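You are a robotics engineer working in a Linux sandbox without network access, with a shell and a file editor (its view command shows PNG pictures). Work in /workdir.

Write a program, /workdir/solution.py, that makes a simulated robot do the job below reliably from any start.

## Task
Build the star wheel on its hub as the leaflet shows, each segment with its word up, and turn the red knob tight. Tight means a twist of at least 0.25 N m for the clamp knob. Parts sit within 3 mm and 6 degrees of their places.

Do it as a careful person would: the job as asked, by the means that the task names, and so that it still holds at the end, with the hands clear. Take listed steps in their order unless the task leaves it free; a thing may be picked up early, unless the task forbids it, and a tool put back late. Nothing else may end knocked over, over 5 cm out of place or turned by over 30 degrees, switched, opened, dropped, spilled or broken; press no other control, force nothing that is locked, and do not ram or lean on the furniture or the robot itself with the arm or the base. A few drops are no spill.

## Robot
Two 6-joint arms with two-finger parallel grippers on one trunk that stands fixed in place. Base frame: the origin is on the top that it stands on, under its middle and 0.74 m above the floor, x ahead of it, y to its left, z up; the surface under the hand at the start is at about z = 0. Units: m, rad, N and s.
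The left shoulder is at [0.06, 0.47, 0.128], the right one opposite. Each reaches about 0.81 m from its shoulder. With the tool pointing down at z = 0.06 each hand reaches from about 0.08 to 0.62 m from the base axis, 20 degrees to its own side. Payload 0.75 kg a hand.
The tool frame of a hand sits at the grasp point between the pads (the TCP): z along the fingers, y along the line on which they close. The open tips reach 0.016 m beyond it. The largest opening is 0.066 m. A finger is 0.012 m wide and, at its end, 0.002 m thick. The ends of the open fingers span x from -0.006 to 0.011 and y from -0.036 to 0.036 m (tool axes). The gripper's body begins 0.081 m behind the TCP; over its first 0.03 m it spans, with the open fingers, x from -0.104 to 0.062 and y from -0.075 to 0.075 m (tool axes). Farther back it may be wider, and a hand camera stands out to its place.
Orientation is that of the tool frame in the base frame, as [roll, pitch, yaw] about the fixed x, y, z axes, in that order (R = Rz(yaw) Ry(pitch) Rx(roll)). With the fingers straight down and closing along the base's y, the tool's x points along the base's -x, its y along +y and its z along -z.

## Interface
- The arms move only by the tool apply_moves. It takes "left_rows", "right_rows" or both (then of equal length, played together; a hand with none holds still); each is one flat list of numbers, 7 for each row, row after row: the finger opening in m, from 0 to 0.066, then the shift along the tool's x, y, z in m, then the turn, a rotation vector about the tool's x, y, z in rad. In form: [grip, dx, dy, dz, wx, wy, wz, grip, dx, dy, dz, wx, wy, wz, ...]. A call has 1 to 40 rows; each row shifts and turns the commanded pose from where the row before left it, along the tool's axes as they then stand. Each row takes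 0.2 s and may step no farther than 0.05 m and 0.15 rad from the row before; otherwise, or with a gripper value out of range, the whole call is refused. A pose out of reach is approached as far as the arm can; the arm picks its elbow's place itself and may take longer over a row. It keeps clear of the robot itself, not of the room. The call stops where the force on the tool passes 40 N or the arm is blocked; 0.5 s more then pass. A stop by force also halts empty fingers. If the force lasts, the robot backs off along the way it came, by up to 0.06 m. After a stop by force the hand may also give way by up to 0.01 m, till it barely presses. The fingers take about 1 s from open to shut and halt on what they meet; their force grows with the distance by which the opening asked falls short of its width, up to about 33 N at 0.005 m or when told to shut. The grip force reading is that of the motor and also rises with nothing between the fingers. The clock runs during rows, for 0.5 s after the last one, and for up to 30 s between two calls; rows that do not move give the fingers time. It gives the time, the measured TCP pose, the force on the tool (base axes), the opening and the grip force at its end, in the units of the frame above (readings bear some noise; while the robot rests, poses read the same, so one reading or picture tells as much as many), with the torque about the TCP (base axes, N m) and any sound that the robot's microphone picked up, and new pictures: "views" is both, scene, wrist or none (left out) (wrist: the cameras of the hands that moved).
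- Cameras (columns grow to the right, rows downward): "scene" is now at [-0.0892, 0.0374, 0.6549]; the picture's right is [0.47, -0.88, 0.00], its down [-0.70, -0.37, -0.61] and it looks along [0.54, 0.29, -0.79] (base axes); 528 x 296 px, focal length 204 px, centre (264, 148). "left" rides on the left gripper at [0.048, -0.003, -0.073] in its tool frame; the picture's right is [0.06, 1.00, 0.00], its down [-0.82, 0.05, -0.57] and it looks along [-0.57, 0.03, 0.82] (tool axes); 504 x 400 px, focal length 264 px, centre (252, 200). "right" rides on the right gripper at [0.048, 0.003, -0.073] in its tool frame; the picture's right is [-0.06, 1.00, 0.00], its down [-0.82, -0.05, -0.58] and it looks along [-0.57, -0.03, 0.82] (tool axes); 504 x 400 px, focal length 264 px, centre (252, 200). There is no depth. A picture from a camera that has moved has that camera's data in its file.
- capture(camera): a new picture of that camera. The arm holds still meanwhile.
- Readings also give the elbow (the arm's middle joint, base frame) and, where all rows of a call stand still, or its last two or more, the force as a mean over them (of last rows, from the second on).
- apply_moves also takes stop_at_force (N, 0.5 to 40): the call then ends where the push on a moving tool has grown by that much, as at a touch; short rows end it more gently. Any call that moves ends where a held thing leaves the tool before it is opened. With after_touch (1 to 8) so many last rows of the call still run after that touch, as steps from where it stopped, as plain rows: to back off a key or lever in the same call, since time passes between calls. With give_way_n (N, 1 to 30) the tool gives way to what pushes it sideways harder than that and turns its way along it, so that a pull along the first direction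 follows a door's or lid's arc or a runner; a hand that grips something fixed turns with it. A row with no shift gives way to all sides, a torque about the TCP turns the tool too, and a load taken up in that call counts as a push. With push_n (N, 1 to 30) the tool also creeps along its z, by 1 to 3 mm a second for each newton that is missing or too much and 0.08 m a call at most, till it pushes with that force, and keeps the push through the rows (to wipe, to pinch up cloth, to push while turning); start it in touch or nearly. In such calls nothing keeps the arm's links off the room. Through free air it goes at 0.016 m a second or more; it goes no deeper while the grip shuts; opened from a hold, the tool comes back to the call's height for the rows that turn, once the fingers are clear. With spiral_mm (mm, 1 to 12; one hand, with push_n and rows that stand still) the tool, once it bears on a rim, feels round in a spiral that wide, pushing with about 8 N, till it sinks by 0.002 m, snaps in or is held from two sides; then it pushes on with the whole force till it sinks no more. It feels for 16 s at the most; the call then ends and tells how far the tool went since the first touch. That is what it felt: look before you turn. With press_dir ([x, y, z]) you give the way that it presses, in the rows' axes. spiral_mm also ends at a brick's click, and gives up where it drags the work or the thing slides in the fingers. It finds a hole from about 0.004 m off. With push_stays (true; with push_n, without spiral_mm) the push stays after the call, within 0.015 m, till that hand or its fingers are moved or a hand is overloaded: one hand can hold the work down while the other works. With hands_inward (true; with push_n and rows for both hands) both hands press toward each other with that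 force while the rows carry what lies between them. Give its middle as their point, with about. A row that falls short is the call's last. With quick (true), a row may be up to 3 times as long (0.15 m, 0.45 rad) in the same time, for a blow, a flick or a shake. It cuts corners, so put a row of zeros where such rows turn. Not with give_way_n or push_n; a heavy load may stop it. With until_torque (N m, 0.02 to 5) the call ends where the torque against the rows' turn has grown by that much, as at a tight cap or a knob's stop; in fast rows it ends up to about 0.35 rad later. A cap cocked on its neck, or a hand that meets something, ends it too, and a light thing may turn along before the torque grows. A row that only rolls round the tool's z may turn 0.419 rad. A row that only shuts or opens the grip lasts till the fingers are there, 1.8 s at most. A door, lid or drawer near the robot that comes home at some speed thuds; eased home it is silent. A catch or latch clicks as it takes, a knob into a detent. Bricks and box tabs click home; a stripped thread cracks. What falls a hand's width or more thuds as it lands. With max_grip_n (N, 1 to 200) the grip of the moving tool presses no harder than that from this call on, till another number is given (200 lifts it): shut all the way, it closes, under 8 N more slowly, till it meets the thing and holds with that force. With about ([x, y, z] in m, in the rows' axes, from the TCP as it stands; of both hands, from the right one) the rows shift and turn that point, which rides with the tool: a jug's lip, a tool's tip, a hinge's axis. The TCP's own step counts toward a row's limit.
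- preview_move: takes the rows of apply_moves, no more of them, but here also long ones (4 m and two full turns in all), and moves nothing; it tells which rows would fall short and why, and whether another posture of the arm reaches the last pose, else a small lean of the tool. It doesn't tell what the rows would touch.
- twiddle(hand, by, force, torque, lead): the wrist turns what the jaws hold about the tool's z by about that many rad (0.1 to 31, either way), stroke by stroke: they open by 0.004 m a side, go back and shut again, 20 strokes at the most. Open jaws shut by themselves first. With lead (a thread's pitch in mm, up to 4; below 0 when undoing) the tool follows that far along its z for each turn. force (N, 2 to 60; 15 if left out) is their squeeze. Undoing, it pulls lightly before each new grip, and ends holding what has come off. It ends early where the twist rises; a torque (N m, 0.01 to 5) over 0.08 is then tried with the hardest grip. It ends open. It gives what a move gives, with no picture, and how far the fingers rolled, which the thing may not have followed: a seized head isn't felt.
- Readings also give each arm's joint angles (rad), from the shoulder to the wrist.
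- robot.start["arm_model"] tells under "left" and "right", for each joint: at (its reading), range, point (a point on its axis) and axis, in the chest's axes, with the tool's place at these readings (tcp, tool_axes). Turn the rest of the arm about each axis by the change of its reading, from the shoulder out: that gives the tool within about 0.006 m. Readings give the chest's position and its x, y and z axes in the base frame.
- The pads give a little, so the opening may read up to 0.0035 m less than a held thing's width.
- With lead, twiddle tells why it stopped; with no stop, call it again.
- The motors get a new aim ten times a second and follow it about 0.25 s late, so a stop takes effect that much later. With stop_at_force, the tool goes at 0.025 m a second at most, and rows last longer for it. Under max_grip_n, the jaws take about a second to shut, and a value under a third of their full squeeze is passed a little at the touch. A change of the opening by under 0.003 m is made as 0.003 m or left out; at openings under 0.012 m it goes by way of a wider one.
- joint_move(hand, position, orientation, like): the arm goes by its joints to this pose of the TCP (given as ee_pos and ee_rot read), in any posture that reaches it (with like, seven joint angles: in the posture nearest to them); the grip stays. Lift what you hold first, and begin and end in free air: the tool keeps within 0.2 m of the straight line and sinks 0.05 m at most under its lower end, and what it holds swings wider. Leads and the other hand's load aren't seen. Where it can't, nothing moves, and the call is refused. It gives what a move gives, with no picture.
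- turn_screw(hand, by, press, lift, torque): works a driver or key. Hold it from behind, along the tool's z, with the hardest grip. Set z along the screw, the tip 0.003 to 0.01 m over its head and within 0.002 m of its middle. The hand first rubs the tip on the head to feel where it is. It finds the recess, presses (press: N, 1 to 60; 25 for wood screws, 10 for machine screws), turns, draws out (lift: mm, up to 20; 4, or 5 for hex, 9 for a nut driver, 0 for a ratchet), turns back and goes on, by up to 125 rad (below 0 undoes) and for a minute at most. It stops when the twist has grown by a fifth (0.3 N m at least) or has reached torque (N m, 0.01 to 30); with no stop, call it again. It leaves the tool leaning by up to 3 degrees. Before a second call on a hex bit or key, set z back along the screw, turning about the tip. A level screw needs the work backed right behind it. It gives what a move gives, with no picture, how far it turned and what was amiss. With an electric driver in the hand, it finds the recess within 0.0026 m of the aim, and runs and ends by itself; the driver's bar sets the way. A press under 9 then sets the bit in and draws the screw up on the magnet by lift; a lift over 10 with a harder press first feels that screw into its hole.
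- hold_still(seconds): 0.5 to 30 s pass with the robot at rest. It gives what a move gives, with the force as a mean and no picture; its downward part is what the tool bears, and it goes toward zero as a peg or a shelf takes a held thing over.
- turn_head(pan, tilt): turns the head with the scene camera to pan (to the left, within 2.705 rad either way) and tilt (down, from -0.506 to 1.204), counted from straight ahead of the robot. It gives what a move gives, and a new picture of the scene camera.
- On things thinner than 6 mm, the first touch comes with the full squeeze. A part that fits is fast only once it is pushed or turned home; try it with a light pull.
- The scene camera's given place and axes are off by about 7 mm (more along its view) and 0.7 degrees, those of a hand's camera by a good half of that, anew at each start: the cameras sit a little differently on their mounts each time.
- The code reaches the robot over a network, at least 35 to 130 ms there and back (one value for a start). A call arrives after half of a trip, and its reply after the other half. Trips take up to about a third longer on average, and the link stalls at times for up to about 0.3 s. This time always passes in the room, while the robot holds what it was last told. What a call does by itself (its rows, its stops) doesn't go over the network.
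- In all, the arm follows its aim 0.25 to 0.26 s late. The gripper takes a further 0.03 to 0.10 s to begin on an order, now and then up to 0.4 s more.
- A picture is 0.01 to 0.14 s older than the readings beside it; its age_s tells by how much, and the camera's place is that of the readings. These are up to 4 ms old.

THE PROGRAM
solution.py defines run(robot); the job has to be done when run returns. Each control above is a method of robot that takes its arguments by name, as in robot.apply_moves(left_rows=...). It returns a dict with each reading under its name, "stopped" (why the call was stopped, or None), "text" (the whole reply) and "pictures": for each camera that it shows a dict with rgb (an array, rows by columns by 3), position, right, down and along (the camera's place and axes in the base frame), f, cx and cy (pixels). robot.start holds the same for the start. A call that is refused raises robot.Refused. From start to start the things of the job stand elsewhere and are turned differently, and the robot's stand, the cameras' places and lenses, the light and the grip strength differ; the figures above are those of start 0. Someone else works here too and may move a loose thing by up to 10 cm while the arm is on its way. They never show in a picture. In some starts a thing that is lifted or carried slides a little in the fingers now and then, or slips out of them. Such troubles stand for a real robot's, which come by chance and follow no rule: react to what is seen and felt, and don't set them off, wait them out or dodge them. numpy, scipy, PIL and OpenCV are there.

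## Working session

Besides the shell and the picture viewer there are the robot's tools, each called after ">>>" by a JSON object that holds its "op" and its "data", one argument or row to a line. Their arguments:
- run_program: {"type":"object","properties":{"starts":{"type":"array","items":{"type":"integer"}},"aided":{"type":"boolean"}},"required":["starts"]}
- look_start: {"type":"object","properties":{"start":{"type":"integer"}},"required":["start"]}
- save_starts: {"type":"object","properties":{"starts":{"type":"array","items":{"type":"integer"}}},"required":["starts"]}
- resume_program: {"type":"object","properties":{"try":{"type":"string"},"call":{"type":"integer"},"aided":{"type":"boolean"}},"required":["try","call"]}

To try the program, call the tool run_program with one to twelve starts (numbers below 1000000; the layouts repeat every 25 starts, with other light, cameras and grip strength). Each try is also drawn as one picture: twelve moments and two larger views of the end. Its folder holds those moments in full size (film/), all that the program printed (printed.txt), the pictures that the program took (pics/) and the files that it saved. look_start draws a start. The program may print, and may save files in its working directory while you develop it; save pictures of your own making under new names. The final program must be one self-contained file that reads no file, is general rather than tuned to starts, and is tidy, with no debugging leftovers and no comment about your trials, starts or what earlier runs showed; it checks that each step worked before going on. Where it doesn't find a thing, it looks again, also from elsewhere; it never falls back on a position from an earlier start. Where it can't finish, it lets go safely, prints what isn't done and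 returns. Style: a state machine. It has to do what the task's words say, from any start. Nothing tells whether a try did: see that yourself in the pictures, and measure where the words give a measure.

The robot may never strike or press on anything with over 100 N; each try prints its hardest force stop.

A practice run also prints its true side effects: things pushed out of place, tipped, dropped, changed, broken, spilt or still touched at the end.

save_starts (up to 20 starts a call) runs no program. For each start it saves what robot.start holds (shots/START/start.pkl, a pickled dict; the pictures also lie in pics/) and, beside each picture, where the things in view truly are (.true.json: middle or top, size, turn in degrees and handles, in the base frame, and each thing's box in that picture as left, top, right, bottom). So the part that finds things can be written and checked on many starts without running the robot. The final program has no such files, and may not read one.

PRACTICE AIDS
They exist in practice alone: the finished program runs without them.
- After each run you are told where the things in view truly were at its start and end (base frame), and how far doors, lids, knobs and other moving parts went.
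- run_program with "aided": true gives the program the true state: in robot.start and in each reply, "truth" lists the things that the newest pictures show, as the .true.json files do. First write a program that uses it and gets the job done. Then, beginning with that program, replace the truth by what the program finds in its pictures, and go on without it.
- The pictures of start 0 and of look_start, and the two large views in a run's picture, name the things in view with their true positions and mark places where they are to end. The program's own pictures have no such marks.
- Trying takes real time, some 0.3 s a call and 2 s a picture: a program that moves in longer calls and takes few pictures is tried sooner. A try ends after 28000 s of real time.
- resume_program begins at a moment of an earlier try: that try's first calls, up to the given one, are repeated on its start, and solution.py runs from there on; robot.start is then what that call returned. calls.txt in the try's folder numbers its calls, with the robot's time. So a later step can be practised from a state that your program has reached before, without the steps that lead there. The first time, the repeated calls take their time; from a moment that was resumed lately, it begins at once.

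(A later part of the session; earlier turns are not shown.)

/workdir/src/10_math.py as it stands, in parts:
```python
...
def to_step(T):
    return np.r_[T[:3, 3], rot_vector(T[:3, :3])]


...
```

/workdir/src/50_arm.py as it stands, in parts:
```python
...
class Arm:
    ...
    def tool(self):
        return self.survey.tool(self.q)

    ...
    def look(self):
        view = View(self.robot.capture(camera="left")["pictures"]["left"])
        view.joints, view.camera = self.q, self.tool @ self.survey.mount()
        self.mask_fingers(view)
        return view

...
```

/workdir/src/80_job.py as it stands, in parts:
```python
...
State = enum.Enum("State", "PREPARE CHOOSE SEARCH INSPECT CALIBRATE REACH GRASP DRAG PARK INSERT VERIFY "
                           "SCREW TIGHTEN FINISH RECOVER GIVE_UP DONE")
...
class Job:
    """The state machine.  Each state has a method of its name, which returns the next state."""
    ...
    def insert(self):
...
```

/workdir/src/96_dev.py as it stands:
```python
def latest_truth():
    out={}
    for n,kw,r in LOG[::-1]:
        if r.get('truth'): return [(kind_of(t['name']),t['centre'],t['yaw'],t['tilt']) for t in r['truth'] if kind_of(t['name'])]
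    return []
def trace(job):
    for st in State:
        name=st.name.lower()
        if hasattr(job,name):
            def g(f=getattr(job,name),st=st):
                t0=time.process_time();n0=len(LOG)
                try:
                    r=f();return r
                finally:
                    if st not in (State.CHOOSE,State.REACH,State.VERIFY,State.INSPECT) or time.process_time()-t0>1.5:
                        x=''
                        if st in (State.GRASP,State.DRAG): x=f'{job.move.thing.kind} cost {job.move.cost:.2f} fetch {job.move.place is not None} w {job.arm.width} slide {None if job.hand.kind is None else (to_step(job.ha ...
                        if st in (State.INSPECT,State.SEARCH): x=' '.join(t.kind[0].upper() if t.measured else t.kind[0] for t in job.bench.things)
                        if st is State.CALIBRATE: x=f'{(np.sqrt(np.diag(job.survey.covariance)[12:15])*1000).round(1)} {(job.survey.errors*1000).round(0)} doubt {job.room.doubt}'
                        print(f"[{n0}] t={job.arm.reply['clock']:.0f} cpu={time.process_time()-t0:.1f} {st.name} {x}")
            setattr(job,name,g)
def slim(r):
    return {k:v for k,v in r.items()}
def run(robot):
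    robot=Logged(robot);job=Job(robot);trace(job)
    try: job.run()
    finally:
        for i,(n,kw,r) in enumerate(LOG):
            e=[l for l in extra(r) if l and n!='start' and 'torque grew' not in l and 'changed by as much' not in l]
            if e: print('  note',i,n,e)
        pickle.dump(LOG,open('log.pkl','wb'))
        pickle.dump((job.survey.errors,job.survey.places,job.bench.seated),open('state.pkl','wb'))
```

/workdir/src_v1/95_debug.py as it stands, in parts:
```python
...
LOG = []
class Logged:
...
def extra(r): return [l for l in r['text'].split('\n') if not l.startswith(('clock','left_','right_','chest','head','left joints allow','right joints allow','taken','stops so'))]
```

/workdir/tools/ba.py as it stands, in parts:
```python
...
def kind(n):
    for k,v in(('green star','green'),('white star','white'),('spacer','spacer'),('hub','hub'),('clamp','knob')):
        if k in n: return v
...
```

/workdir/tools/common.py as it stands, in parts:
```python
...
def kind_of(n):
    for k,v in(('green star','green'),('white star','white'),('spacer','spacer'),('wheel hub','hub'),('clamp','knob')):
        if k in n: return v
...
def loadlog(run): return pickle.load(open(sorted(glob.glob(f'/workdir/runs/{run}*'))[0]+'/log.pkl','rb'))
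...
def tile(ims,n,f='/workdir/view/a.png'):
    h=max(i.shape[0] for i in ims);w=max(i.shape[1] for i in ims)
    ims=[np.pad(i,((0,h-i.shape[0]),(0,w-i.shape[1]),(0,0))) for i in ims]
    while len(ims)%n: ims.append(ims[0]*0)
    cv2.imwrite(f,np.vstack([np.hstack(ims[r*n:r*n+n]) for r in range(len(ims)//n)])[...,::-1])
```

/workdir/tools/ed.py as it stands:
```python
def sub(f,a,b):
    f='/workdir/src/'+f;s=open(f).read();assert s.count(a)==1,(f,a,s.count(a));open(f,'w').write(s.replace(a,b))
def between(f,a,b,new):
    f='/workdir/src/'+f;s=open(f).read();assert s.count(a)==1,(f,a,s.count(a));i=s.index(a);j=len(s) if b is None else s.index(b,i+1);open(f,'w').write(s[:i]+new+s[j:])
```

View /workdir/view/a.png

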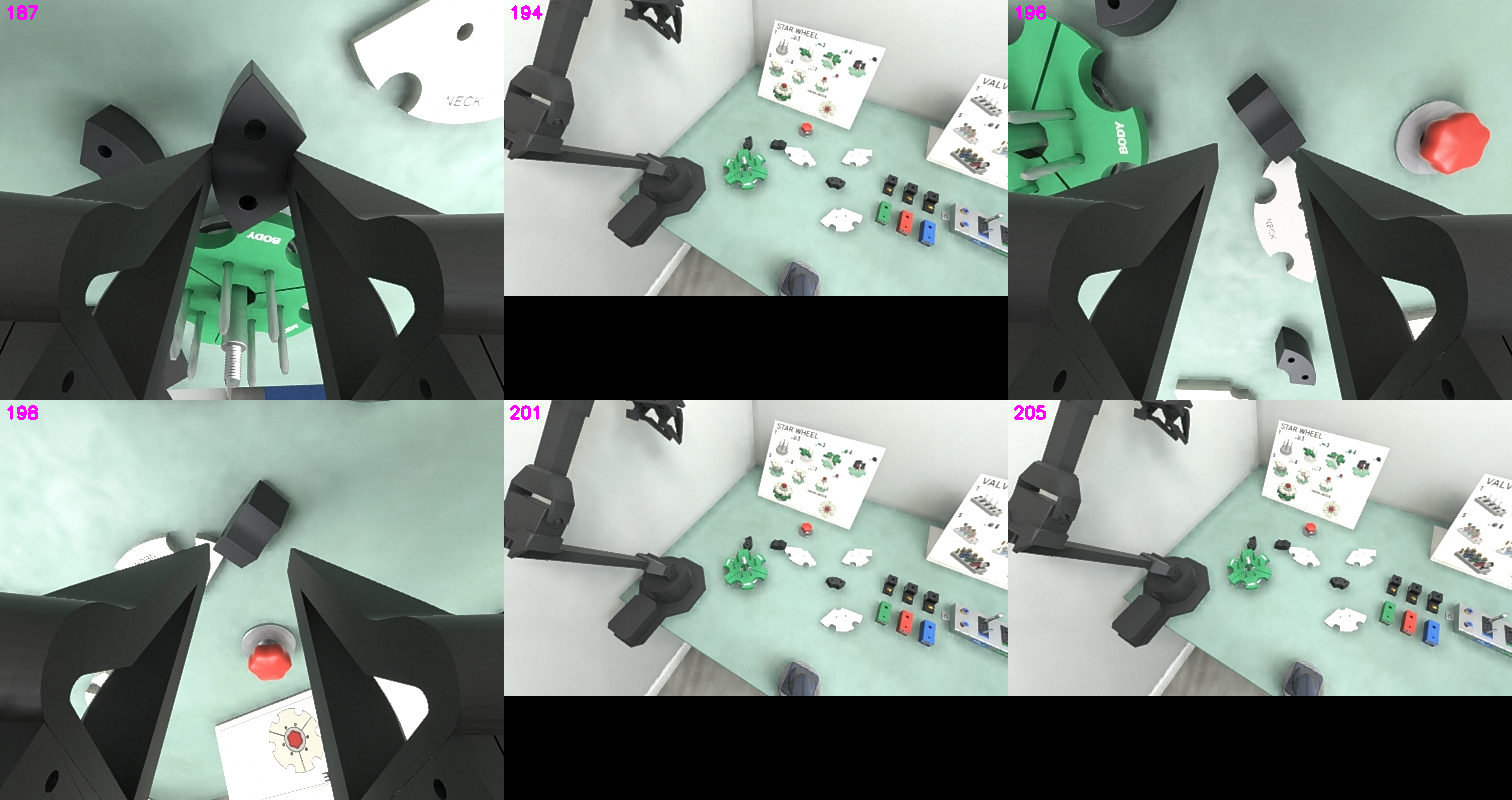

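```bash
cd /workdir && python3 - <<'E'
import sys;sys.path.insert(0,'tools')
from ed import *
open('src/96_dev.py','w').write('''def latest_truth():
    for n,kw,r in LOG[::-1]:
        if r.get('truth'): return [(kind_of(t['name']),t['centre'],t['yaw'],t['tilt']) for t in r['truth'] if kind_of(t['name'])]
    return []
import builtins, copy
TRACE=open('trace.txt','w');BRIEF=[];FAILS=[]
def print(*a):
    builtins.print(*a,file=TRACE,flush=True)
    s=' '.join(map(str,a))
    if not s.startswith((' ','[')): BRIEF.append(f'{len(LOG)}: {s[:110]}')
def trace(job):
    for st in State:
        name=st.name.lower()
        if hasattr(job,name):
            def g(f=getattr(job,name),st=st):
                t0=time.process_time();n0=len(LOG)
                try:
                    r=f();return r
                finally:
                    if st is not State.CHOOSE or time.process_time()-t0>1.5:
                        x=''
                        if st.name in ('GRASP','DRAG'): x=f'{job.move.thing.kind} cost {job.move.cost:.2f} fetch {job.move.place is not None} w {job.arm.width} slide {None if job.hand.kind is None else (to_step(job.hand.grip.tool@job.hand.load)*1000).round(0)}'
                        if st in (State.INSPECT,State.SEARCH): x=' '.join(t.kind[0].upper() if t.measured else t.kind[0] for t in job.bench.things)
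                        if st is State.CALIBRATE: x=f'{(np.sqrt(np.diag(job.survey.covariance)[12:15])*1000).round(1)} {(job.survey.errors*1000).round(0)} doubt {job.room.doubt}'
                        print(f"[{n0}] t={job.arm.reply['clock']:.0f} cpu={time.process_time()-t0:.1f} {st.name} {x}")
            setattr(job,name,g)
    observe=job.bench.observe
    def watched(view,thing,*a,**k):
        S,B=job.survey,job.bench
        snap=(len(LOG)-1,S.errors.copy(),list(S.places),list(S.sightings),S.covariance.copy(),[dict(vars(t),tried=[]) for t in B.things],list(B.seated),B.things.index(thing),view.joints,view.free,a,k)
        r=observe(view,thing,*a,**k)
        if r is False: FAILS.append(snap);print('    observe failed',len(FAILS)-1,len(LOG)-1,thing.kind,snap[5][snap[7]]['measured'])
        return r
    job.bench.observe=watched
def run(robot):
    robot=Logged(robot);job=Job(robot);trace(job)
    try: job.run()
    finally:
        for i,(n,kw,r) in enumerate(LOG):
            e=[l for l in extra(r) if l and n!='start' and 'torque grew' not in l and 'changed by as much' not in l]
            if e: print('  note',i,n,e)
        builtins.print('\\n'.join(BRIEF[:6]+BRIEF[6:][-4:]))
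        pickle.dump(LOG,open('log.pkl','wb'))
        pickle.dump(FAILS,open('fails.pkl','wb'))
        pickle.dump((job.survey.errors,job.survey.places,job.bench.seated),open('state.pkl','wb'))
''')
from common import *
ims=[]
for run,ii in(('019_start24',(369,473,683,685)),('019_start4',(61,64))):
    L=loadlog(run)
    for i in ii:
        while not L[i][2].get('pictures'): i+=1
        p=list(L[i][2]['pictures'].values())[0];im=p['rgb'][:400,:504].copy();cv2.putText(im,f'{i}',(5,18),0,.55,(255,0,255),2);ims.append(im)
tile(ims,3)
E
```

```text
(no output)
```

View /workdir/view/a.png

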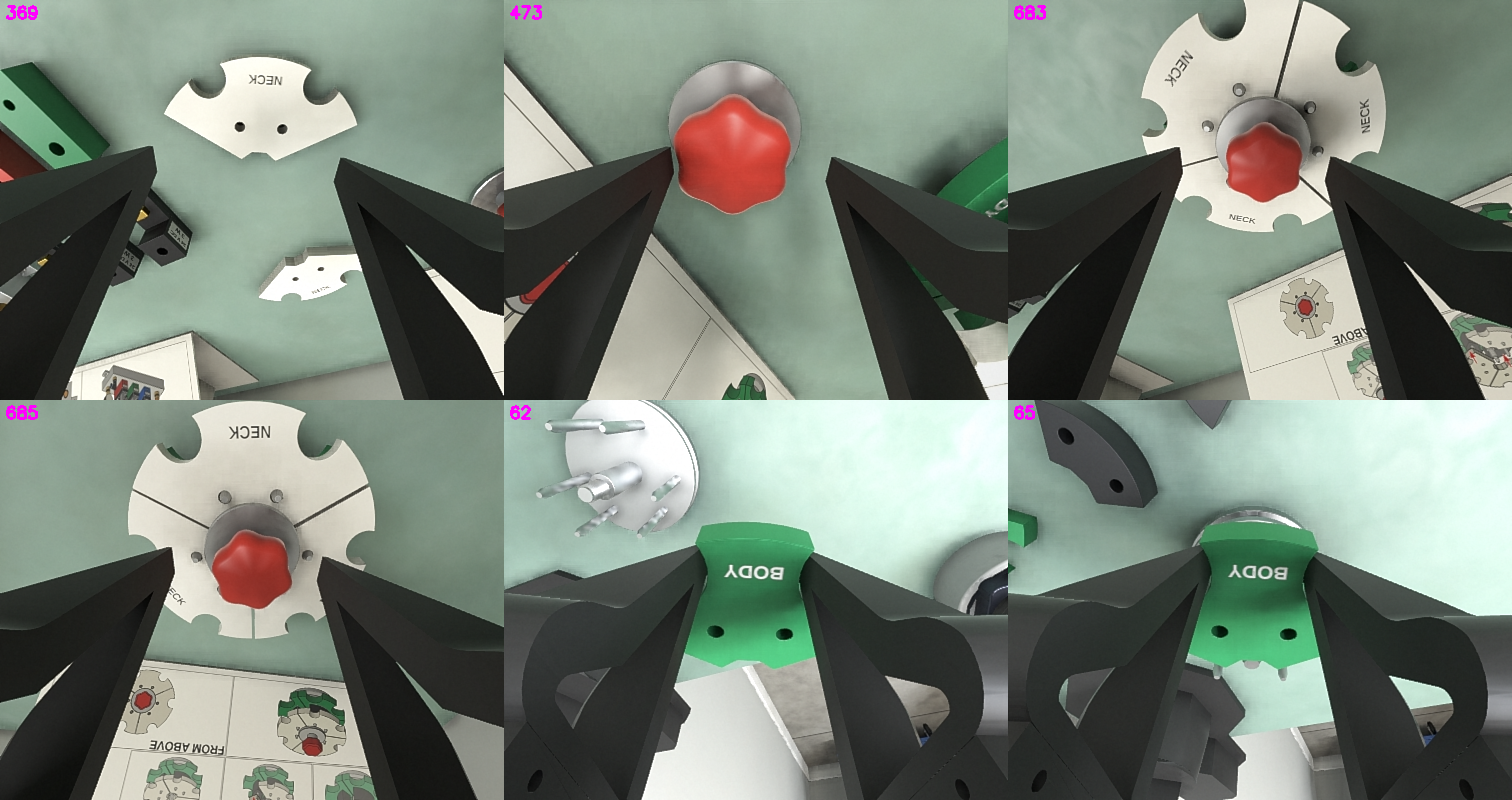

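```bash
cd /workdir && ls && wc -l src/*.py && cat mk.sh && cat src/10_math.py src/20_shapes.py
```

```text
__pycache__
exp
mk.sh
pics
runs
shots
solution.py
src
src_v0
src_v1
start0
tools
view
  148 src/10_math.py
  156 src/20_shapes.py
  138 src/30_vision.py
   73 src/35_spots.py
   89 src/40_world.py
   78 src/45_room.py
  147 src/50_arm.py
  148 src/60_bench.py
   59 src/65_scene.py
  200 src/70_hand.py
  136 src/75_planner.py
  124 src/78_fitting.py
  383 src/80_job.py
   18 src/95_debug.py
   45 src/96_dev.py
 1942 total
#!/bin/sh
cd /workdir
if [ "$1" = final ]; then cat src/[1-8]*.py > solution.py; else cat src/[1-9]*.py > solution.py; fi
python3 -m py_compile solution.py && wc -l solution.py
"""Builds the star wheel on its hub with the left arm and turns the clamp knob tight.

The scene camera finds the things roughly.  The hand camera measures them by their edges, and the same
measurements calibrate the arm.  Job, at the end of the file, is the state machine.
"""
import collections
import enum
import itertools

import cv2
import numpy as np
from scipy.spatial.transform import Rotation

PI = np.pi
UP = np.array([0.0, 0.0, 1.0])
DOWN = np.diag([-1.0, 1.0, -1.0])


# ---------------------------------------------------------------- poses

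def rot_x(a):
    c, s = np.cos(a), np.sin(a)
    return np.array([[1.0, 0, 0], [0, c, -s], [0, s, c]])


def rot_y(a):
    c, s = np.cos(a), np.sin(a)
    return np.array([[c, 0, s], [0, 1.0, 0], [-s, 0, c]])


def rot_z(a):
    c, s = np.cos(a), np.sin(a)
    return np.array([[c, -s, 0], [s, c, 0], [0, 0, 1.0]])


def rot_matrix(vector):
    return cv2.Rodrigues(np.array(vector, float))[0]


def rot_vector(R):
    return Rotation.from_matrix(R).as_rotvec()


def pose(R=np.eye(3), p=(0, 0, 0)):
    T = np.eye(4)
    T[:3, :3], T[:3, 3] = R, p
    return T


def flat(x, y, yaw, z=0.0):
    return pose(rot_z(yaw), (x, y, z))


def inverse(T):
    return pose(T[:3, :3].T, -T[:3, :3].T @ T[:3, 3])


def moved(T, dx=0.0, dy=0.0, dz=0.0):
    return pose(T[:3, :3], T[:3, 3] + (dx, dy, dz))


def apply(T, points):
    return points @ T[:3, :3].T + T[:3, 3]


def from_step(step):
    return pose(rot_matrix(step[3:]), step[:3])


def to_step(T):
    return np.r_[T[:3, 3], rot_vector(T[:3, :3])]


def adjoint(T):
    """Carries a small step (shift, turn) from the frame T into the frame that T is given in."""
    x, y, z = T[:3, 3]
    A = np.zeros((6, 6))
    A[:3, :3] = A[3:, 3:] = T[:3, :3]
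    A[:3, 3:] = np.array([[0, -z, y], [z, 0, -x], [-y, x, 0]]) @ T[:3, :3]
    return A


def heading(v):
    return np.arctan2(v[1], v[0])


def polar(r, a):
    return np.stack([r * np.cos(a), r * np.sin(a)], -1)


def length(v):
    return np.sqrt(np.sum(np.square(v), -1))


def at_height(xy, z):
    return np.column_stack([xy, np.broadcast_to(z, len(xy))])


# ---------------------------------------------------------------- the left arm's kinematics

SHOULDER = np.array([0.06, 0.47, 0.128])
UPPER_ARM = np.array([0.05955, 0.0, 0.3])
FOREARM, HAND = 0.3, 0.2
JOINT_LOW = np.array([-2.9, -1.72, 0.33, -2.9, 0.15, -2.9])
JOINT_HIGH = np.array([2.9, 1.13, 3.0, 2.9, 2.11, 2.9])


def chain(q):
    """The tool's pose, and each joint's place and axis."""
    waist = rot_z(-q[0])
    fore = waist @ rot_y(q[1] + q[2])
    rolled = fore @ rot_z(-q[3])
    R = rolled @ rot_y(q[4]) @ rot_z(-q[5])
    elbow = SHOULDER + waist @ rot_y(q[1]) @ UPPER_ARM
    wrist = elbow + FOREARM * fore[:, 2]
    places = np.array([SHOULDER, SHOULDER, elbow, wrist, wrist, wrist])
    axes = np.array([-UP, waist[:, 1], waist[:, 1], -fore[:, 2], rolled[:, 1], -R[:, 2]])
    return pose(R, wrist + HAND * R[:, 2]), places, axes


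def forward(q):
    return chain(q)[0]


def arm_corner(q):
    """The bend of the upper arm."""
    return SHOULDER + rot_z(-q[0]) @ rot_y(q[1]) @ (UPPER_ARM * UP)


def solve_joints(T):
    """Joint angles for a tool pose, elbow up; None if it is too far away."""
    w = T[:3, 3] - HAND * T[:3, 2] - SHOULDER
    upper, crank = length(UPPER_ARM), np.arctan2(UPPER_ARM[0], UPPER_ARM[2])
    c = (w @ w - upper ** 2 - FOREARM ** 2) / (2 * upper * FOREARM)
    if abs(c) > 1:
        return None
    bend = np.arccos(c)
    lean = np.arctan2(length(w[:2]), w[2]) - np.arctan2(FOREARM * np.sin(bend), upper + FOREARM * c)
    M = (rot_z(heading(w)) @ rot_y(lean + bend)).T @ T[:3, :3]
    return np.array([-heading(w), lean - crank, bend + crank, -np.arctan2(M[1, 2], M[0, 2]),
                     np.arccos(np.clip(M[2, 2], -1, 1)), -np.arctan2(M[2, 1], -M[2, 0])])


def jacobian(q, point):
    """How a point that rides with the tool shifts, and how the tool turns, with each joint."""
    _, places, axes = chain(q)
    return np.vstack([np.cross(axes, point - places).T, axes.T])


# ---------------------------------------------------------------- shapes of the things
# A thing's frame has z up from its underside; a wheel part has its origin on the wheel's axis, x outward.

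FOCAL = 264.0
SKIN = 0.0003


def slab_span(points, rays, z0, z1):
    """The stretch (0 to 1) of each ray that runs between two heights."""
    rise = np.where(np.abs(rays[:, 2]) < 1e-9, 1e-9, rays[:, 2])
    a, b = (z0 + SKIN - points[:, 2]) / rise, (z1 - SKIN - points[:, 2]) / rise
    return np.clip(np.minimum(a, b), 0, 1), np.clip(np.maximum(a, b), 0, 1)


def rim_edges(xy, normal, z0, z1, eye, both=True):
    """Points and directions on the two rims of an upright wall, where they show as separate edges."""
    near, far = (z1, z0) if eye[2] > (z0 + z1) / 2 else (z0, z1)
    tangent = at_height(normal[:, ::-1] * (-1, 1), 0.0)
    wall = np.sum((eye[:2] - xy) * normal, 1) * (z1 - z0) * FOCAL / length(eye - at_height(xy, near)) ** 2
    first, second = (wall < 0.3) | (wall > 2.7), (wall > 2.7) & both
    return [(at_height(xy[first], near), tangent[first]), (at_height(xy[second], far), tangent[second])]


def slab_distance(sideways, z, z0, z1):
    upward = np.maximum(z0 - z, z - z1)
    return np.hypot(np.maximum(sideways, 0), np.maximum(upward, 0)) + np.minimum(np.maximum(sideways, upward), 0)


class Prism:
    """An outline (anticlockwise) drawn up from z0 to z1, with round holes."""
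    CELL, HALF = 0.0004, 320

    def __init__(self, outline, z0, z1, holes=()):
        self.outline, self.z0, self.z1 = outline, z0, z1
        side = np.roll(outline, -1, 0) - outline
        self.middles, self.normals = outline + side / 2, side[:, ::-1] * (1, -1) / length(side)[:, None]
        ring = polar(1.0, np.arange(10) * PI / 5)
        self.hole_rims = np.reshape([np.array(hole) + HOLE_RADIUS * ring for hole in holes], (-1, 2))
        self.hole_ways = at_height(np.tile(ring[:, ::-1] * (1, -1), (len(holes), 1)), 0.0)
        mask = np.zeros((2 * self.HALF, 2 * self.HALF), np.uint8)
        cv2.fillPoly(mask, [np.round((outline / self.CELL + self.HALF) * 16).astype(np.int32)], 1, shift=4)
        outside, inside = (cv2.distanceTransform(m, cv2.DIST_L2, 5) for m in (1 - mask, mask))
        self.field = (outside - inside) * self.CELL

    def sideways(self, xy):
        cell = np.clip(np.round(xy / self.CELL) + self.HALF, 0, 2 * self.HALF - 1).astype(int)
        return self.field[cell[..., 1], cell[..., 0]]

    def distance(self, points):
        return slab_distance(self.sideways(points[..., :2]), points[..., 2], self.z0, self.z1)

    def edges(self, eye):
        facing = np.sum((eye[:2] - self.middles) * self.normals, 1) > 0
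        corners = self.outline[facing != np.roll(facing, 1)]
        heights = np.linspace(self.z0, self.z1, 3 + int((self.z1 - self.z0) / 0.005))[1:-1]
        found = rim_edges(self.middles, self.normals, self.z0, self.z1, eye)
        found += [(at_height(corners, z), np.tile(UP, (len(corners), 1))) for z in heights]
        if not self.z0 < eye[2] < self.z1:
            found.append((at_height(self.hole_rims, self.z1 if eye[2] > self.z0 else self.z0), self.hole_ways))
        return found

    def hides(self, points, eye):
        rays = eye - points
        t0, t1 = slab_span(points, rays, self.z0, self.z1)
        t = t0[:, None] + (t1 - t0)[:, None] * np.linspace(0, 1, 12)
        return (t1 > t0) & (self.sideways(points[:, None, :2] + t[..., None] * rays[:, None, :2]).min(1) < -0.0007)


class Rods:
    """Equal upright cylinders, with so many edge points on each flank and on each rim."""

    def __init__(self, radius, z0, z1, flank, rim, centres=((0.0, 0.0),), both_rims=True):
        self.radius, self.z0, self.z1, self.centres = radius, z0, z1, np.array(centres)
        self.heights, self.both_rims = np.linspace(z0, z1, 2 * flank + 1)[1::2], both_rims
        self.ring = polar(1.0, np.linspace(0, 2 * PI, rim, endpoint=False))

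    def distance(self, points):
        sideways = length(points[..., None, :2] - self.centres).min(-1) - self.radius
        return slab_distance(sideways, points[..., 2], self.z0, self.z1)

    def edges(self, eye):
        normals = np.tile(self.ring, (len(self.centres), 1))
        rims = np.repeat(self.centres, len(self.ring), 0) + self.radius * normals
        found = rim_edges(rims, normals, self.z0, self.z1, eye, self.both_rims)
        away = eye[:2] - self.centres
        seen = length(away) > max(1.2 * self.radius, 0.12 * abs(eye[2] - self.z1))
        for sign in (1, -1):
            angles = heading(away[seen].T) + sign * np.arccos(self.radius / length(away[seen]))
            xy = np.repeat(self.centres[seen] + polar(self.radius, angles), len(self.heights), 0)
            found.append((at_height(xy, np.tile(self.heights, seen.sum())), np.tile(UP, (len(xy), 1))))
        return found

    def hides(self, points, eye):
        rays = eye - points
        t0, t1 = slab_span(points, rays, self.z0, self.z1)
        start, run = points[None, :, :2] - self.centres[:, None], rays[:, :2]
        t = np.clip(-np.sum(start * run, -1) / (np.sum(run * run, 1) + 1e-12), t0, t1)
        return (t1 > t0) & (length(start + t[..., None] * run).min(0) < self.radius - SKIN)


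def line(a, b, n):
    return np.linspace(a, b, n, endpoint=False)


def arc(radius, a0, a1, n, centre=(0.0, 0.0)):
    return polar(radius, line(a0, a1, n)) + centre


def sector(rim, tip, n, corner, notch):
    """Closes half of a rim by its radial side and the notch round the post, and mirrors it."""
    half = np.vstack([rim, line(tip, corner, n), line(corner, notch, 3), line(notch, (notch[0], 0), 2)])
    return np.vstack([half, [(notch[0], 0)], (half * (1, -1))[:0:-1]])


def segment_outline(pocket_radius):
    pocket, span = polar(POCKET_CIRCLE, PI / 6), 1.0355
    mouth = np.arccos((WHEEL_RADIUS ** 2 + POCKET_CIRCLE ** 2 - pocket_radius ** 2) / (2 * WHEEL_RADIUS * POCKET_CIRCLE))
    first, last = (heading(polar(WHEEL_RADIUS, PI / 6 + a) - pocket) for a in (-mouth, mouth))
    rim = np.vstack([arc(WHEEL_RADIUS, 0, PI / 6 - mouth, 9), arc(pocket_radius, first, last - 2 * PI, 16, pocket),
                     arc(WHEEL_RADIUS, PI / 6 + mouth, span, 8)])
    return sector(rim, polar(WHEEL_RADIUS, span), 20, (0.0082, 0.0123), (0.014, 0.005))


def knob_outline():
    a = np.arange(48) * PI / 24
    return polar(0.0195 - 0.00144 * np.cos(6 * a), a)


WHEEL_RADIUS, POCKET_CIRCLE, HOLE_RADIUS = 0.0741, 0.0702, 0.00325
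HOLES = ((0.032, 0.01425), (0.032, -0.01425))
PINS = [(rot_z(k * 2 * PI / 3) @ (*hole, 0))[:2] for k in range(3) for hole in HOLES]
PIN_TOP, THREAD_TOP = 0.0815, 0.092
SEAT = {"green": 0.022, "spacer": 0.036, "white": 0.064, "knob": 0.076}
ENTRY = {"green": PIN_TOP, "spacer": PIN_TOP, "white": PIN_TOP, "knob": THREAD_TOP}
SOLIDS = {
    "green": [Prism(segment_outline(0.01915), 0, 0.014, HOLES)],
    "white": [Prism(segment_outline(0.0115), 0, 0.012, HOLES)],
    "spacer": [Prism(sector(arc(0.0458, 0, 0.727, 14), polar(0.0458, 0.727), 11, (0.0152, 0.0134), (0.0196, 0.0047)),
                     0, 0.028, HOLES)],
    "hub": [Rods(0.0488, 0, 0.022, 0, 72, both_rims=False), Rods(0.008, 0.022, 0.0725, 10, 12),
            Rods(0.0049, 0.0725, 0.0915, 5, 12), Rods(0.0029, 0.022, 0.078, 10, 0, PINS),
            Rods(0.0017, 0.078, PIN_TOP, 0, 6, PINS, both_rims=False)],
    "knob": [Rods(0.0287, 0, 0.0041, 0, 48), Rods(0.0095, 0.0041, 0.021, 3, 0), Prism(knob_outline(), 0.021, 0.034)],
}
MIDDLE = {"green": (0.041, 0, 0.007), "white": (0.041, 0, 0.006), "spacer": (0.031, 0, 0.014),
          "hub": (0, 0, 0.03), "knob": (0, 0, 0.017)}
EXTENT = {"green": 0.072, "white": 0.072, "spacer": 0.037, "hub": 0.065, "knob": 0.034}
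PERIOD = {"green": 2 * PI, "white": 2 * PI, "spacer": 2 * PI, "hub": 2 * PI / 3, "knob": PI / 3}


def middle(kind, T):
    return apply(T, np.array(MIDDLE[kind]))


LEAFLET_WIDTH, LEAFLET_HEIGHT, LEAFLET_RUN = 0.42, 0.265, 0.134
```

```bash
cd /workdir && cat src/30_vision.py src/35_spots.py
```

```text
# ---------------------------------------------------------------- edges in pictures

class View:
    """One picture.  Bodies are given to it as (kind, pose in the camera's frame)."""

    def __init__(self, picture):
        self.rgb = picture["rgb"].astype(np.float32)
        self.f, self.centre = picture["f"], np.array([picture["cx"], picture["cy"]]) - 0.5
        axes = np.column_stack([picture["right"], picture["down"], picture["along"]])
        self.camera = pose(Rotation.from_matrix(axes).as_matrix(), picture["position"])
        self.free = np.zeros(self.rgb.shape[:2], np.uint8)
        self.free[3:-3, 3:-3] = 1
        self.joints = self.field = None

    def project(self, points):
        return points[..., :2] / np.maximum(points[..., 2:], 0.01) * self.f + self.centre

    def lookup(self, image, uv):
        cell = np.clip(np.round(uv), 0, np.array(image.shape[1::-1]) - 1).astype(int)
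        return image[cell[..., 1], cell[..., 0]]

    def cover(self, points, border):
        """Marks the hull of some world points, and so many pixels round it, as hidden."""
        seen = apply(inverse(self.camera), points)
        if np.any(seen[:, 2] > 0.05):
            hull = [cv2.convexHull(np.round(self.project(seen[seen[:, 2] > 0.05])).astype(np.int32))]
            cv2.fillPoly(self.free, hull, 0)
            cv2.polylines(self.free, hull, True, 0, 2 * border + 1)

    def normals(self, T, points, ways):
        """Where edge points lie in the picture, their normals there, and how long a millimetre of edge looks."""
        uv = self.project(apply(T, points))
        run = self.project(apply(T, points + 0.001 * ways)) - uv
        size = length(run) + 1e-9
        return uv, run[:, ::-1] * (1, -1) / size[:, None], size

    def visible_edges(self, members, T, others=(), framed=True):
        """Edge points and directions, in the frame T, of bodies that are fixed in that frame."""
        points, ways = [], []
        for kind, place in members:
            eye = inverse(T @ place)[:3, 3]
            for solid in SOLIDS[kind]:
                for p, w in solid.edges(eye):
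                    points.append(apply(place, p))
                    ways.append(w @ place[:3, :3].T)
        points, ways = np.vstack(points), np.vstack(ways)
        uv, _, size = self.normals(T, points, ways)
        keep = (size > 0.04 * np.median(size)) & ((self.lookup(self.free, uv) > 0) | (not framed))
        points, ways = points[keep], ways[keep]
        for kind, place in [(kind, T @ place) for kind, place in members] + list(others):
            seen, centre = apply(T, points), middle(kind, place)
            if np.any(length(np.cross(seen, centre)) < EXTENT[kind] * length(seen)):
                local, eye = apply(inverse(place), seen), inverse(place)[:3, 3]
                keep = ~np.any([solid.hides(local, eye) for solid in SOLIDS[kind]], 0)
                points, ways = points[keep], ways[keep]
        return points, ways

    def edge_candidates(self, uv, normal, reach):
        """The offsets and strengths of the three strongest edges along each normal."""
        offsets = np.arange(-reach - 1.5, reach + 1.6, 0.5)
        profile = 0
        for k in (-1, 0, 1):
            grid = (uv + k * normal[:, ::-1] * (-1, 1))[:, None] + offsets[:, None] * normal[:, None]
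            profile += cv2.remap(self.rgb, grid.astype(np.float32), None, cv2.INTER_LINEAR,
                                 borderMode=cv2.BORDER_REPLICATE) / 3
        step = length(profile[:, 4:] + profile[:, 3:-1] - profile[:, 1:-3] - profile[:, :-4]) / 2
        a, b, c = step[:, :-2], step[:, 1:-1], step[:, 2:]
        strength = np.where((b >= a) & (b > c) & (b > 10), b, 0)
        peaks = offsets[3:-3] + 0.25 * (a - c) / np.minimum(a - 2 * b + c, -1e-6)
        best = np.argsort(-strength, 1)[:, :3]
        return np.take_along_axis(peaks, best, 1), np.take_along_axis(strength, best, 1)

    def sensitivity(self, T, points, normal):
        """How far each edge moves along its normal with a small step of the frame T."""
        seen = apply(T, points)
        slope = np.column_stack([normal, -np.sum(normal * seen[:, :2], 1) / seen[:, 2]]) * self.f / seen[:, 2:]
        slope = slope @ T[:3, :3]
        return np.hstack([slope, np.cross(points, slope)])

    def fit(self, members, guess, spread, others=(), reach=10):
        """Fits bodies to the edges, given a guess of their frame and its covariance."""
        T, prior = guess, np.linalg.inv(spread)
        for reach in [r for r in (16, 10, 7, 4, 3, 3) if r <= reach]:
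            points, ways = self.visible_edges(members, T, others)
            if len(points) < 20:
                return Fit(guess, np.zeros((6, 6)), 0, 0.0)
            uv, normal, _ = self.normals(T, points, ways)
            offsets, strengths = self.edge_candidates(uv, normal, reach)
            trust, rows = strengths / (strengths + 25), np.arange(len(points))
            for width in np.array([0.45, 0.35, 0.27]) * reach:
                misses = offsets - np.sum((self.project(apply(T, points)) - uv) * normal, 1)[:, None]
                pick = np.argmax(trust / (1 + (misses / (2 * width)) ** 2), 1)
                miss = misses[rows, pick]
                weight = trust[rows, pick] / (1 + (miss / width) ** 2) ** 2 / (0.5 + width) ** 2
                J = self.sensitivity(T, points, normal)
                information = J.T @ (J * weight[:, None])
                pull = J.T @ (weight * miss)
                step = np.linalg.solve(information + prior, pull - prior @ to_step(inverse(guess) @ T))
                T = T @ from_step(step)
        hits = np.any((np.abs(misses) < 1.0) & (strengths > 0), 1)
        unbiased = np.linalg.solve(information + 0.01 * prior, pull) - step
        return Fit(T, information, int(hits.sum()), hits.mean(), unbiased)

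    def edge_field(self):
        """Each pixel's edge direction (doubled angle) and distinctness, as a complex number."""
        if self.field is None:
            smooth = cv2.GaussianBlur(self.rgb, (0, 0), 1.0)
            gradient = sum((cv2.Sobel(c, -1, 1, 0) + 1j * cv2.Sobel(c, -1, 0, 1)) ** 2 for c in cv2.split(smooth))
            gradient *= self.free / (np.abs(gradient) + 45.0 ** 2)
            self.field = cv2.GaussianBlur(gradient.real, (0, 0), 1.3) + 1j * cv2.GaussianBlur(gradient.imag, (0, 0), 1.3)
        return self.field

    def sweep(self, members, guesses, radius, step):
        """The best match among world poses, each also shifted over the table by up to radius."""
        grid = np.arange(-round(radius / step), round(radius / step) + 1) * step
        shifts = at_height(np.array(list(itertools.product(grid, grid))), 0.0)
        shifts = shifts[length(shifts) <= radius + step / 2]
        seen_shifts, to_camera = (shifts @ self.camera[:3, :3]).astype(np.float32), inverse(self.camera)
        best = (-1.0, guesses[0])
        for guess in guesses:
            T = to_camera @ guess
            points, ways = self.visible_edges(members, T, framed=False)
            normal = self.normals(T, points, ways)[1]
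            uv = self.project(apply(T, points).astype(np.float32) + seen_shifts[:, None])
            scores = (self.lookup(self.edge_field(), uv) @ (normal @ (1, -1j)) ** 2).real / max(len(points), 1)
            if scores.max() > best[0]:
                best = (scores.max(), moved(guess, *shifts[scores.argmax()]))
        return best


class Fit:
    """A fitted pose, what the picture tells about it, and how many of the edge points were met."""

    def __init__(self, T, information, hits, share, unbiased=np.zeros(6)):
        self.T, self.information, self.hits, self.share = T, information, hits, share
        self.measured = T @ from_step(unbiased)


# ---------------------------------------------------------------- things by their colour

class Plan:
    """A picture laid flat on the table, its colours taken relative to the mat's."""
    CELL = 0.003
    BLOB = {"green": (0.027, 0.075), "white": (0.028, 0.075), "spacer": (0.018, 0.045), "knob": (0.016, 0.04),
            "hub": (0.045, 0.08)}

    def __init__(self, view, z):
        self.xy = np.stack(np.meshgrid(np.arange(-0.06, 0.8, self.CELL), np.arange(-0.25, 0.75, self.CELL),
                                       indexing="ij"), -1)
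        uv = view.project(apply(inverse(view.camera), np.dstack([self.xy, np.full(self.xy.shape[:2], z)])))
        self.valid = view.lookup(view.free, uv) > 0
        colour = np.log(cv2.remap(view.rgb, uv.astype(np.float32), None, cv2.INTER_LINEAR) + 8)
        centre = self.valid & (np.abs(self.xy - (0.3, 0.2)).max(-1) < 0.25)
        red, green, blue = cv2.split(colour - np.median(colour[centre if centre.any() else ~self.valid], 0))
        light, greenness, redness = (red + green + blue) / 3, green - (red + blue) / 2, red - green
        self.pale = self.valid & (greenness < -0.055) & (light > -0.6) & (redness < 0.5)
        self.mat = self.valid & (np.abs(greenness) < 0.055) & (light > -0.6)
        self.masks = {"green": greenness > 0.17, "knob": redness > 0.55, "spacer": (light < -0.5) & (greenness < 0.1) & (redness < 0.5),
                      "white": self.pale & (light > 0.15), "hub": self.pale & (light < 0.1)}

    def spots(self, kind, colours, allowed):
        """The middles of patches that have a kind's size and the colours of some kinds, with a score each."""
        mask = (np.any([self.masks[colour] for colour in colours], 0) & self.valid & allowed(self.xy)).astype(np.float32)
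        inner, outer = np.array(self.BLOB[kind]) / self.CELL
        r = length(np.indices((2 * int(outer) + 9,) * 2).T - int(outer) - 4)
        kernel = (r < inner) / np.sum(r < inner) - 1.5 * ((r > outer) & (r < outer + 4)) / np.sum((r > outer) & (r < outer + 4))
        score = cv2.GaussianBlur(cv2.filter2D(mask, -1, kernel), (0, 0), inner / 4)
        found = []
        while score.max() > 0.25:
            peak = self.xy.reshape(-1, 2)[score.argmax()]
            found.append((float(score.max()), peak))
            score[length(self.xy - peak) < 2.2 * inner * self.CELL] = 0
        return found

    def wall(self):
        """The foot of the wall on the left: a frame with x along it and y into it."""
        rows = [(xy[0, 0], xy[np.flatnonzero(row)[-1], 1]) for xy, row in zip(self.xy, self.opened(self.mat, 5))
                if row.any() and 0.2 < xy[0, 0] < 0.6]
        slope, y = robust_line(np.array(rows) - (0.35, 0))
        return flat(0.35, y + self.CELL / 2, np.arctan(slope))

    def leaflet(self, wall):
        """The middle of the leaflet's foot: a frame with x away from the robot; None if it isn't seen."""
        ahead = (self.xy[..., 0] > 0.35) & (self.xy[..., 1] < wall[1, 3] - 0.02)
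        paper = cv2.morphologyEx((self.masks["white"] & ahead).astype(np.uint8), cv2.MORPH_CLOSE, np.ones((3, 3)))
        count, labels, stats, _ = cv2.connectedComponentsWithStats(self.opened(paper, 5))
        if count < 2 or stats[1:, cv2.CC_STAT_AREA].max() * self.CELL ** 2 < 0.02:
            return None
        paper = labels == 1 + stats[1:, cv2.CC_STAT_AREA].argmax()
        foot = np.array([xy[np.argmax(column)][::-1] for xy, column in zip(self.xy.swapaxes(0, 1), paper.T) if column.any()])
        slope, x = robust_line(foot)
        ends = foot[np.abs(foot[:, 1] - x - slope * foot[:, 0]) < 0.009, 0]
        y = ends.min() + LEAFLET_WIDTH / 2
        return flat(x + slope * y, y, -np.arctan(slope))

    @staticmethod
    def opened(mask, size):
        return cv2.morphologyEx(mask.astype(np.uint8), cv2.MORPH_OPEN, np.ones((size, size)))


def robust_line(points):
    """Slope and intercept of the gently sloping line that most of the points lie on."""
    best = (0, None)
    for slope in np.linspace(-0.3, 0.3, 61):
        cuts = points[:, 1] - slope * points[:, 0]
        near = np.abs(cuts[:, None] - cuts) < 0.004
        if near.sum(1).max() > best[0]:
            best = (near.sum(1).max(), near[near.sum(1).argmax()])
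    return np.polyfit(*points[best[1]].T, 1)
```

```bash
cd /workdir && cat src/40_world.py src/45_room.py
```

```text
# ---------------------------------------------------------------- where things are, and how the arm errs

MOUNT = pose(rot_matrix((-0.4898, -0.4607, 1.4589)), (0.0477, -0.0028, -0.0731))
FLAT_STEPS = [0, 1, 5]
PICTURE_NOISE = np.diag(np.square([0.0003] * 3 + [0.002] * 3))


class Survey:
    """Least squares over all sightings, for the places of things on the table and for the arm's errors:
    joint offsets (6), sag of the joints under the hand's weight (6) and the camera's seat (6)."""
    EXPECTED = np.array([0] * 6 + [0, 0.007, 0.007, 0.02, 0.035, 0] + [0] * 6)
    SPREAD = np.array([0.025] * 6 + [1e-5, 0.01, 0.01, 0.03, 0.03, 1e-5] + [0.003] * 3 + [0.007] * 3)
    PLACE_SPREAD = np.array([0.03, 0.03, 0.3])

    def __init__(self):
        self.errors, self.places, self.sightings = self.EXPECTED.copy(), [], []
        self.covariance = np.diag(self.SPREAD ** 2)

    @staticmethod
    def levers(q):
        T = forward(q)
        return -jacobian(q, T[:3, 3] - 0.1 * T[:3, 2])[2]

    def joint_errors(self, q):
        return self.errors[:6] + self.errors[6:12] * self.levers(q)

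    def mount(self):
        return MOUNT @ from_step(self.errors[12:])

    def tool(self, q):
        return forward(q + self.joint_errors(q))

    def joints(self, T):
        """The readings at which the tool truly has the pose T; None if the arm can't take it."""
        q = solve_joints(T)
        if q is not None:
            q = q - self.joint_errors(q)
        return q if q is not None and np.all((q > JOINT_LOW) & (q < JOINT_HIGH)) else None

    def camera(self, q, levers):
        """The camera's pose, and its step in the base frame with each error."""
        T, places, axes = chain(q + self.errors[:6] + self.errors[6:12] * levers)
        T = T @ self.mount()
        turns = np.vstack([np.cross(places, axes).T, axes.T])
        return T, np.hstack([turns, turns * levers, adjoint(T)])

    def add_place(self, T):
        self.places.append(T)
        self.covariance = np.pad(self.covariance, (0, 3))
        self.covariance[-3:, -3:] = np.diag(self.PLACE_SPREAD ** 2)
        return len(self.places) - 1

    def model(self, camera, index):
        """A place in the camera's frame, its derivatives, and the unknowns that these belong to."""
        T, steps = camera
        J = np.hstack([-adjoint(inverse(self.places[index])) @ steps, np.eye(6)[:, FLAT_STEPS]])
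        first = len(self.errors) + 3 * index
        return inverse(T) @ self.places[index], J, np.r_[:len(self.errors), first:first + 3]

    def predict(self, q, index):
        T, J, unknowns = self.model(self.camera(q, self.levers(q)), index)
        return T, J @ self.covariance[np.ix_(unknowns, unknowns)] @ J.T + PICTURE_NOISE

    def add_sighting(self, q, index, fit):
        information = np.linalg.solve(np.eye(6) + fit.information @ PICTURE_NOISE, fit.information)
        self.sightings.append((tuple(q), self.levers(q), index, inverse(fit.measured), information))

    def solve(self, rounds=2):
        n = len(self.errors)
        for _ in range(rounds):
            H = np.diag(np.r_[self.SPREAD, np.tile(self.PLACE_SPREAD, len(self.places))] ** -2.0)
            pull = np.zeros(len(H))
            pull[:n] = (self.EXPECTED - self.errors) / self.SPREAD ** 2
            cameras = {}
            for age, (q, levers, index, measured, information) in enumerate(reversed(self.sightings)):
                if q not in cameras:
                    cameras[q] = self.camera(np.array(q), levers)
                T, J, unknowns = self.model(cameras[q], index)
                miss = to_step(measured @ T)
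                settled = age > 0 or _ > 0
                weighted = J.T @ information / (1 + settled * (miss @ information @ miss) / 20)
                H[np.ix_(unknowns, unknowns)] += weighted @ J
                pull[unknowns] -= weighted @ miss
            self.covariance = np.linalg.inv(H)
            step = self.covariance @ pull
            self.errors += step[:n]
            self.places = [T @ flat(*d) for T, d in zip(self.places, step[n:].reshape(-1, 3))]


# ---------------------------------------------------------------- keeping clear

OPEN = 0.066
PINCH = np.array([0.004, 0.0, 0.016])
HAND_BALLS = np.array(
    [(x, y, -0.095, 0.014) for x in (-0.01, 0.01) for y in np.linspace(-0.061, 0.061, 7)]
    + [(x, y, z, 0.018) for x, z in ((-0.088, -0.118), (-0.066, -0.13)) for y in (-0.017, 0.017)]
    + [(0.052, 0, -0.079, 0.011), (0.03, 0, -0.09, 0.012), (-0.035, 0, -0.125, 0.02), (0, 0, -0.125, 0.032),
       (0, 0, -0.165, 0.036), (0, 0, -0.205, 0.04)])
FINGER_POINTS = np.array([(x, y, PINCH[2] - h) for h in (0, 0.005, 0.01, 0.018, 0.028, 0.04, 0.055, 0.07)
                          for x in (-0.0005 - 0.34 * h, 0.004, 0.0086 + 0.27 * h) for y in (0.09 * h, 0.002 + 0.33 * h)])
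ROBOT_FEET = [Rods(0.112, 0, 0.02, 0, 0, [SHOULDER[:2]]), Rods(0.08, 0, 0.08, 0, 0, [SHOULDER[:2]]),
              Rods(0.06, 0, 0.17, 0, 0, [SHOULDER[:2]]), Rods(0.05, 0, 0.02, 0, 0), Rods(0.03, 0, 1.0, 0, 0)]

# The robot's controller keeps these points of the hand so far from the arm's own base.
GUARD_POINTS = np.array([(0, 0.03, -0.055), (0, -0.03, -0.055)])
GUARDS = [(Rods(0, 0, 0.03, 0, 0, [SHOULDER[:2]]), 0.158), (Rods(0, 0, 0.178, 0, 0, [SHOULDER[:2]]), 0.068)]


def finger_points(opening):
    side = FINGER_POINTS + (0, opening / 2, 0)
    return np.vstack([side, side * (1, -1, 1)])


def body_points(kind):
    """Points round the outside of a thing."""
    found = []
    for solid in SOLIDS[kind]:
        ring = solid.outline[::4] if isinstance(solid, Prism) else solid.centres[0] + polar(solid.radius, line(0, 2 * PI, 12))
        found += [at_height(ring, solid.z0), at_height(ring, solid.z1)]
    return np.vstack(found)


class Room:
    """The wall, the leaflet, the robot's own feet and the bodies on the table."""

    def __init__(self):
        self.wall = self.leaflet = None
        self.doubt, self.guard = 0.02, 0.0

    def furniture_distance(self, points):
        distance = -apply(inverse(self.wall), points)[..., 1]
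        if self.leaflet is not None:
            x, y, z = np.moveaxis(apply(inverse(self.leaflet), points), -1, 0)
            ahead = (z * LEAFLET_RUN - x * LEAFLET_HEIGHT) / np.hypot(LEAFLET_RUN, LEAFLET_HEIGHT)
            outside = np.stack([ahead, np.abs(y) - LEAFLET_WIDTH / 2, z - LEAFLET_HEIGHT], -1)
            distance = np.minimum(distance, length(np.maximum(outside, 0)) + np.minimum(outside.max(-1), 0))
        return distance - self.doubt

    def distance(self, points, bodies=()):
        found = [self.furniture_distance(points)] + [solid.distance(points) for solid in ROBOT_FEET]
        for kind, T in bodies:
            if length(points - middle(kind, T)).min() < EXTENT[kind] + 0.07:
                local = apply(inverse(T), points)
                found += [solid.distance(local) for solid in SOLIDS[kind]]
        return np.min(found, 0)

    def clearance(self, q, opening, bodies=(), load=None, floor=True):
        """The least gap between the arm at its true joint angles q and the room.  load: points that ride along."""
        T, places, _ = chain(q)
        tips = finger_points(opening) if load is None else np.vstack([finger_points(opening), load])
        points = apply(T, np.vstack([HAND_BALLS[:, :3], tips]))
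        radii = np.pad(HAND_BALLS[:, 3], (0, len(tips)))
        gaps = self.distance(points, bodies) - radii
        heights = (points[:, 2] - radii)[:None if floor else len(HAND_BALLS)]
        corner = arm_corner(q)
        links = self.furniture_distance(np.vstack([corner, line(places[2], places[3], 5)])) - 0.04
        upper_arm = length(points[:len(HAND_BALLS), None] - line(SHOULDER, corner, 8)) - HAND_BALLS[:, 3:] - 0.035
        guarded = min(foot.distance(apply(T, GUARD_POINTS)).min() - radius for foot, radius in GUARDS)
        return min(gaps.min(), heights.min(), links.min(), upper_arm.min(), guarded - self.guard)


def hand_pose(point, yaw, pitch=0.0, roll=0.0):
    """The tool's pose with its fingertips at a point: pointing down, then leant about its y and x."""
    R = rot_z(yaw) @ DOWN @ rot_y(pitch) @ rot_x(roll)
    return pose(R, np.array(point) - R @ PINCH)
```

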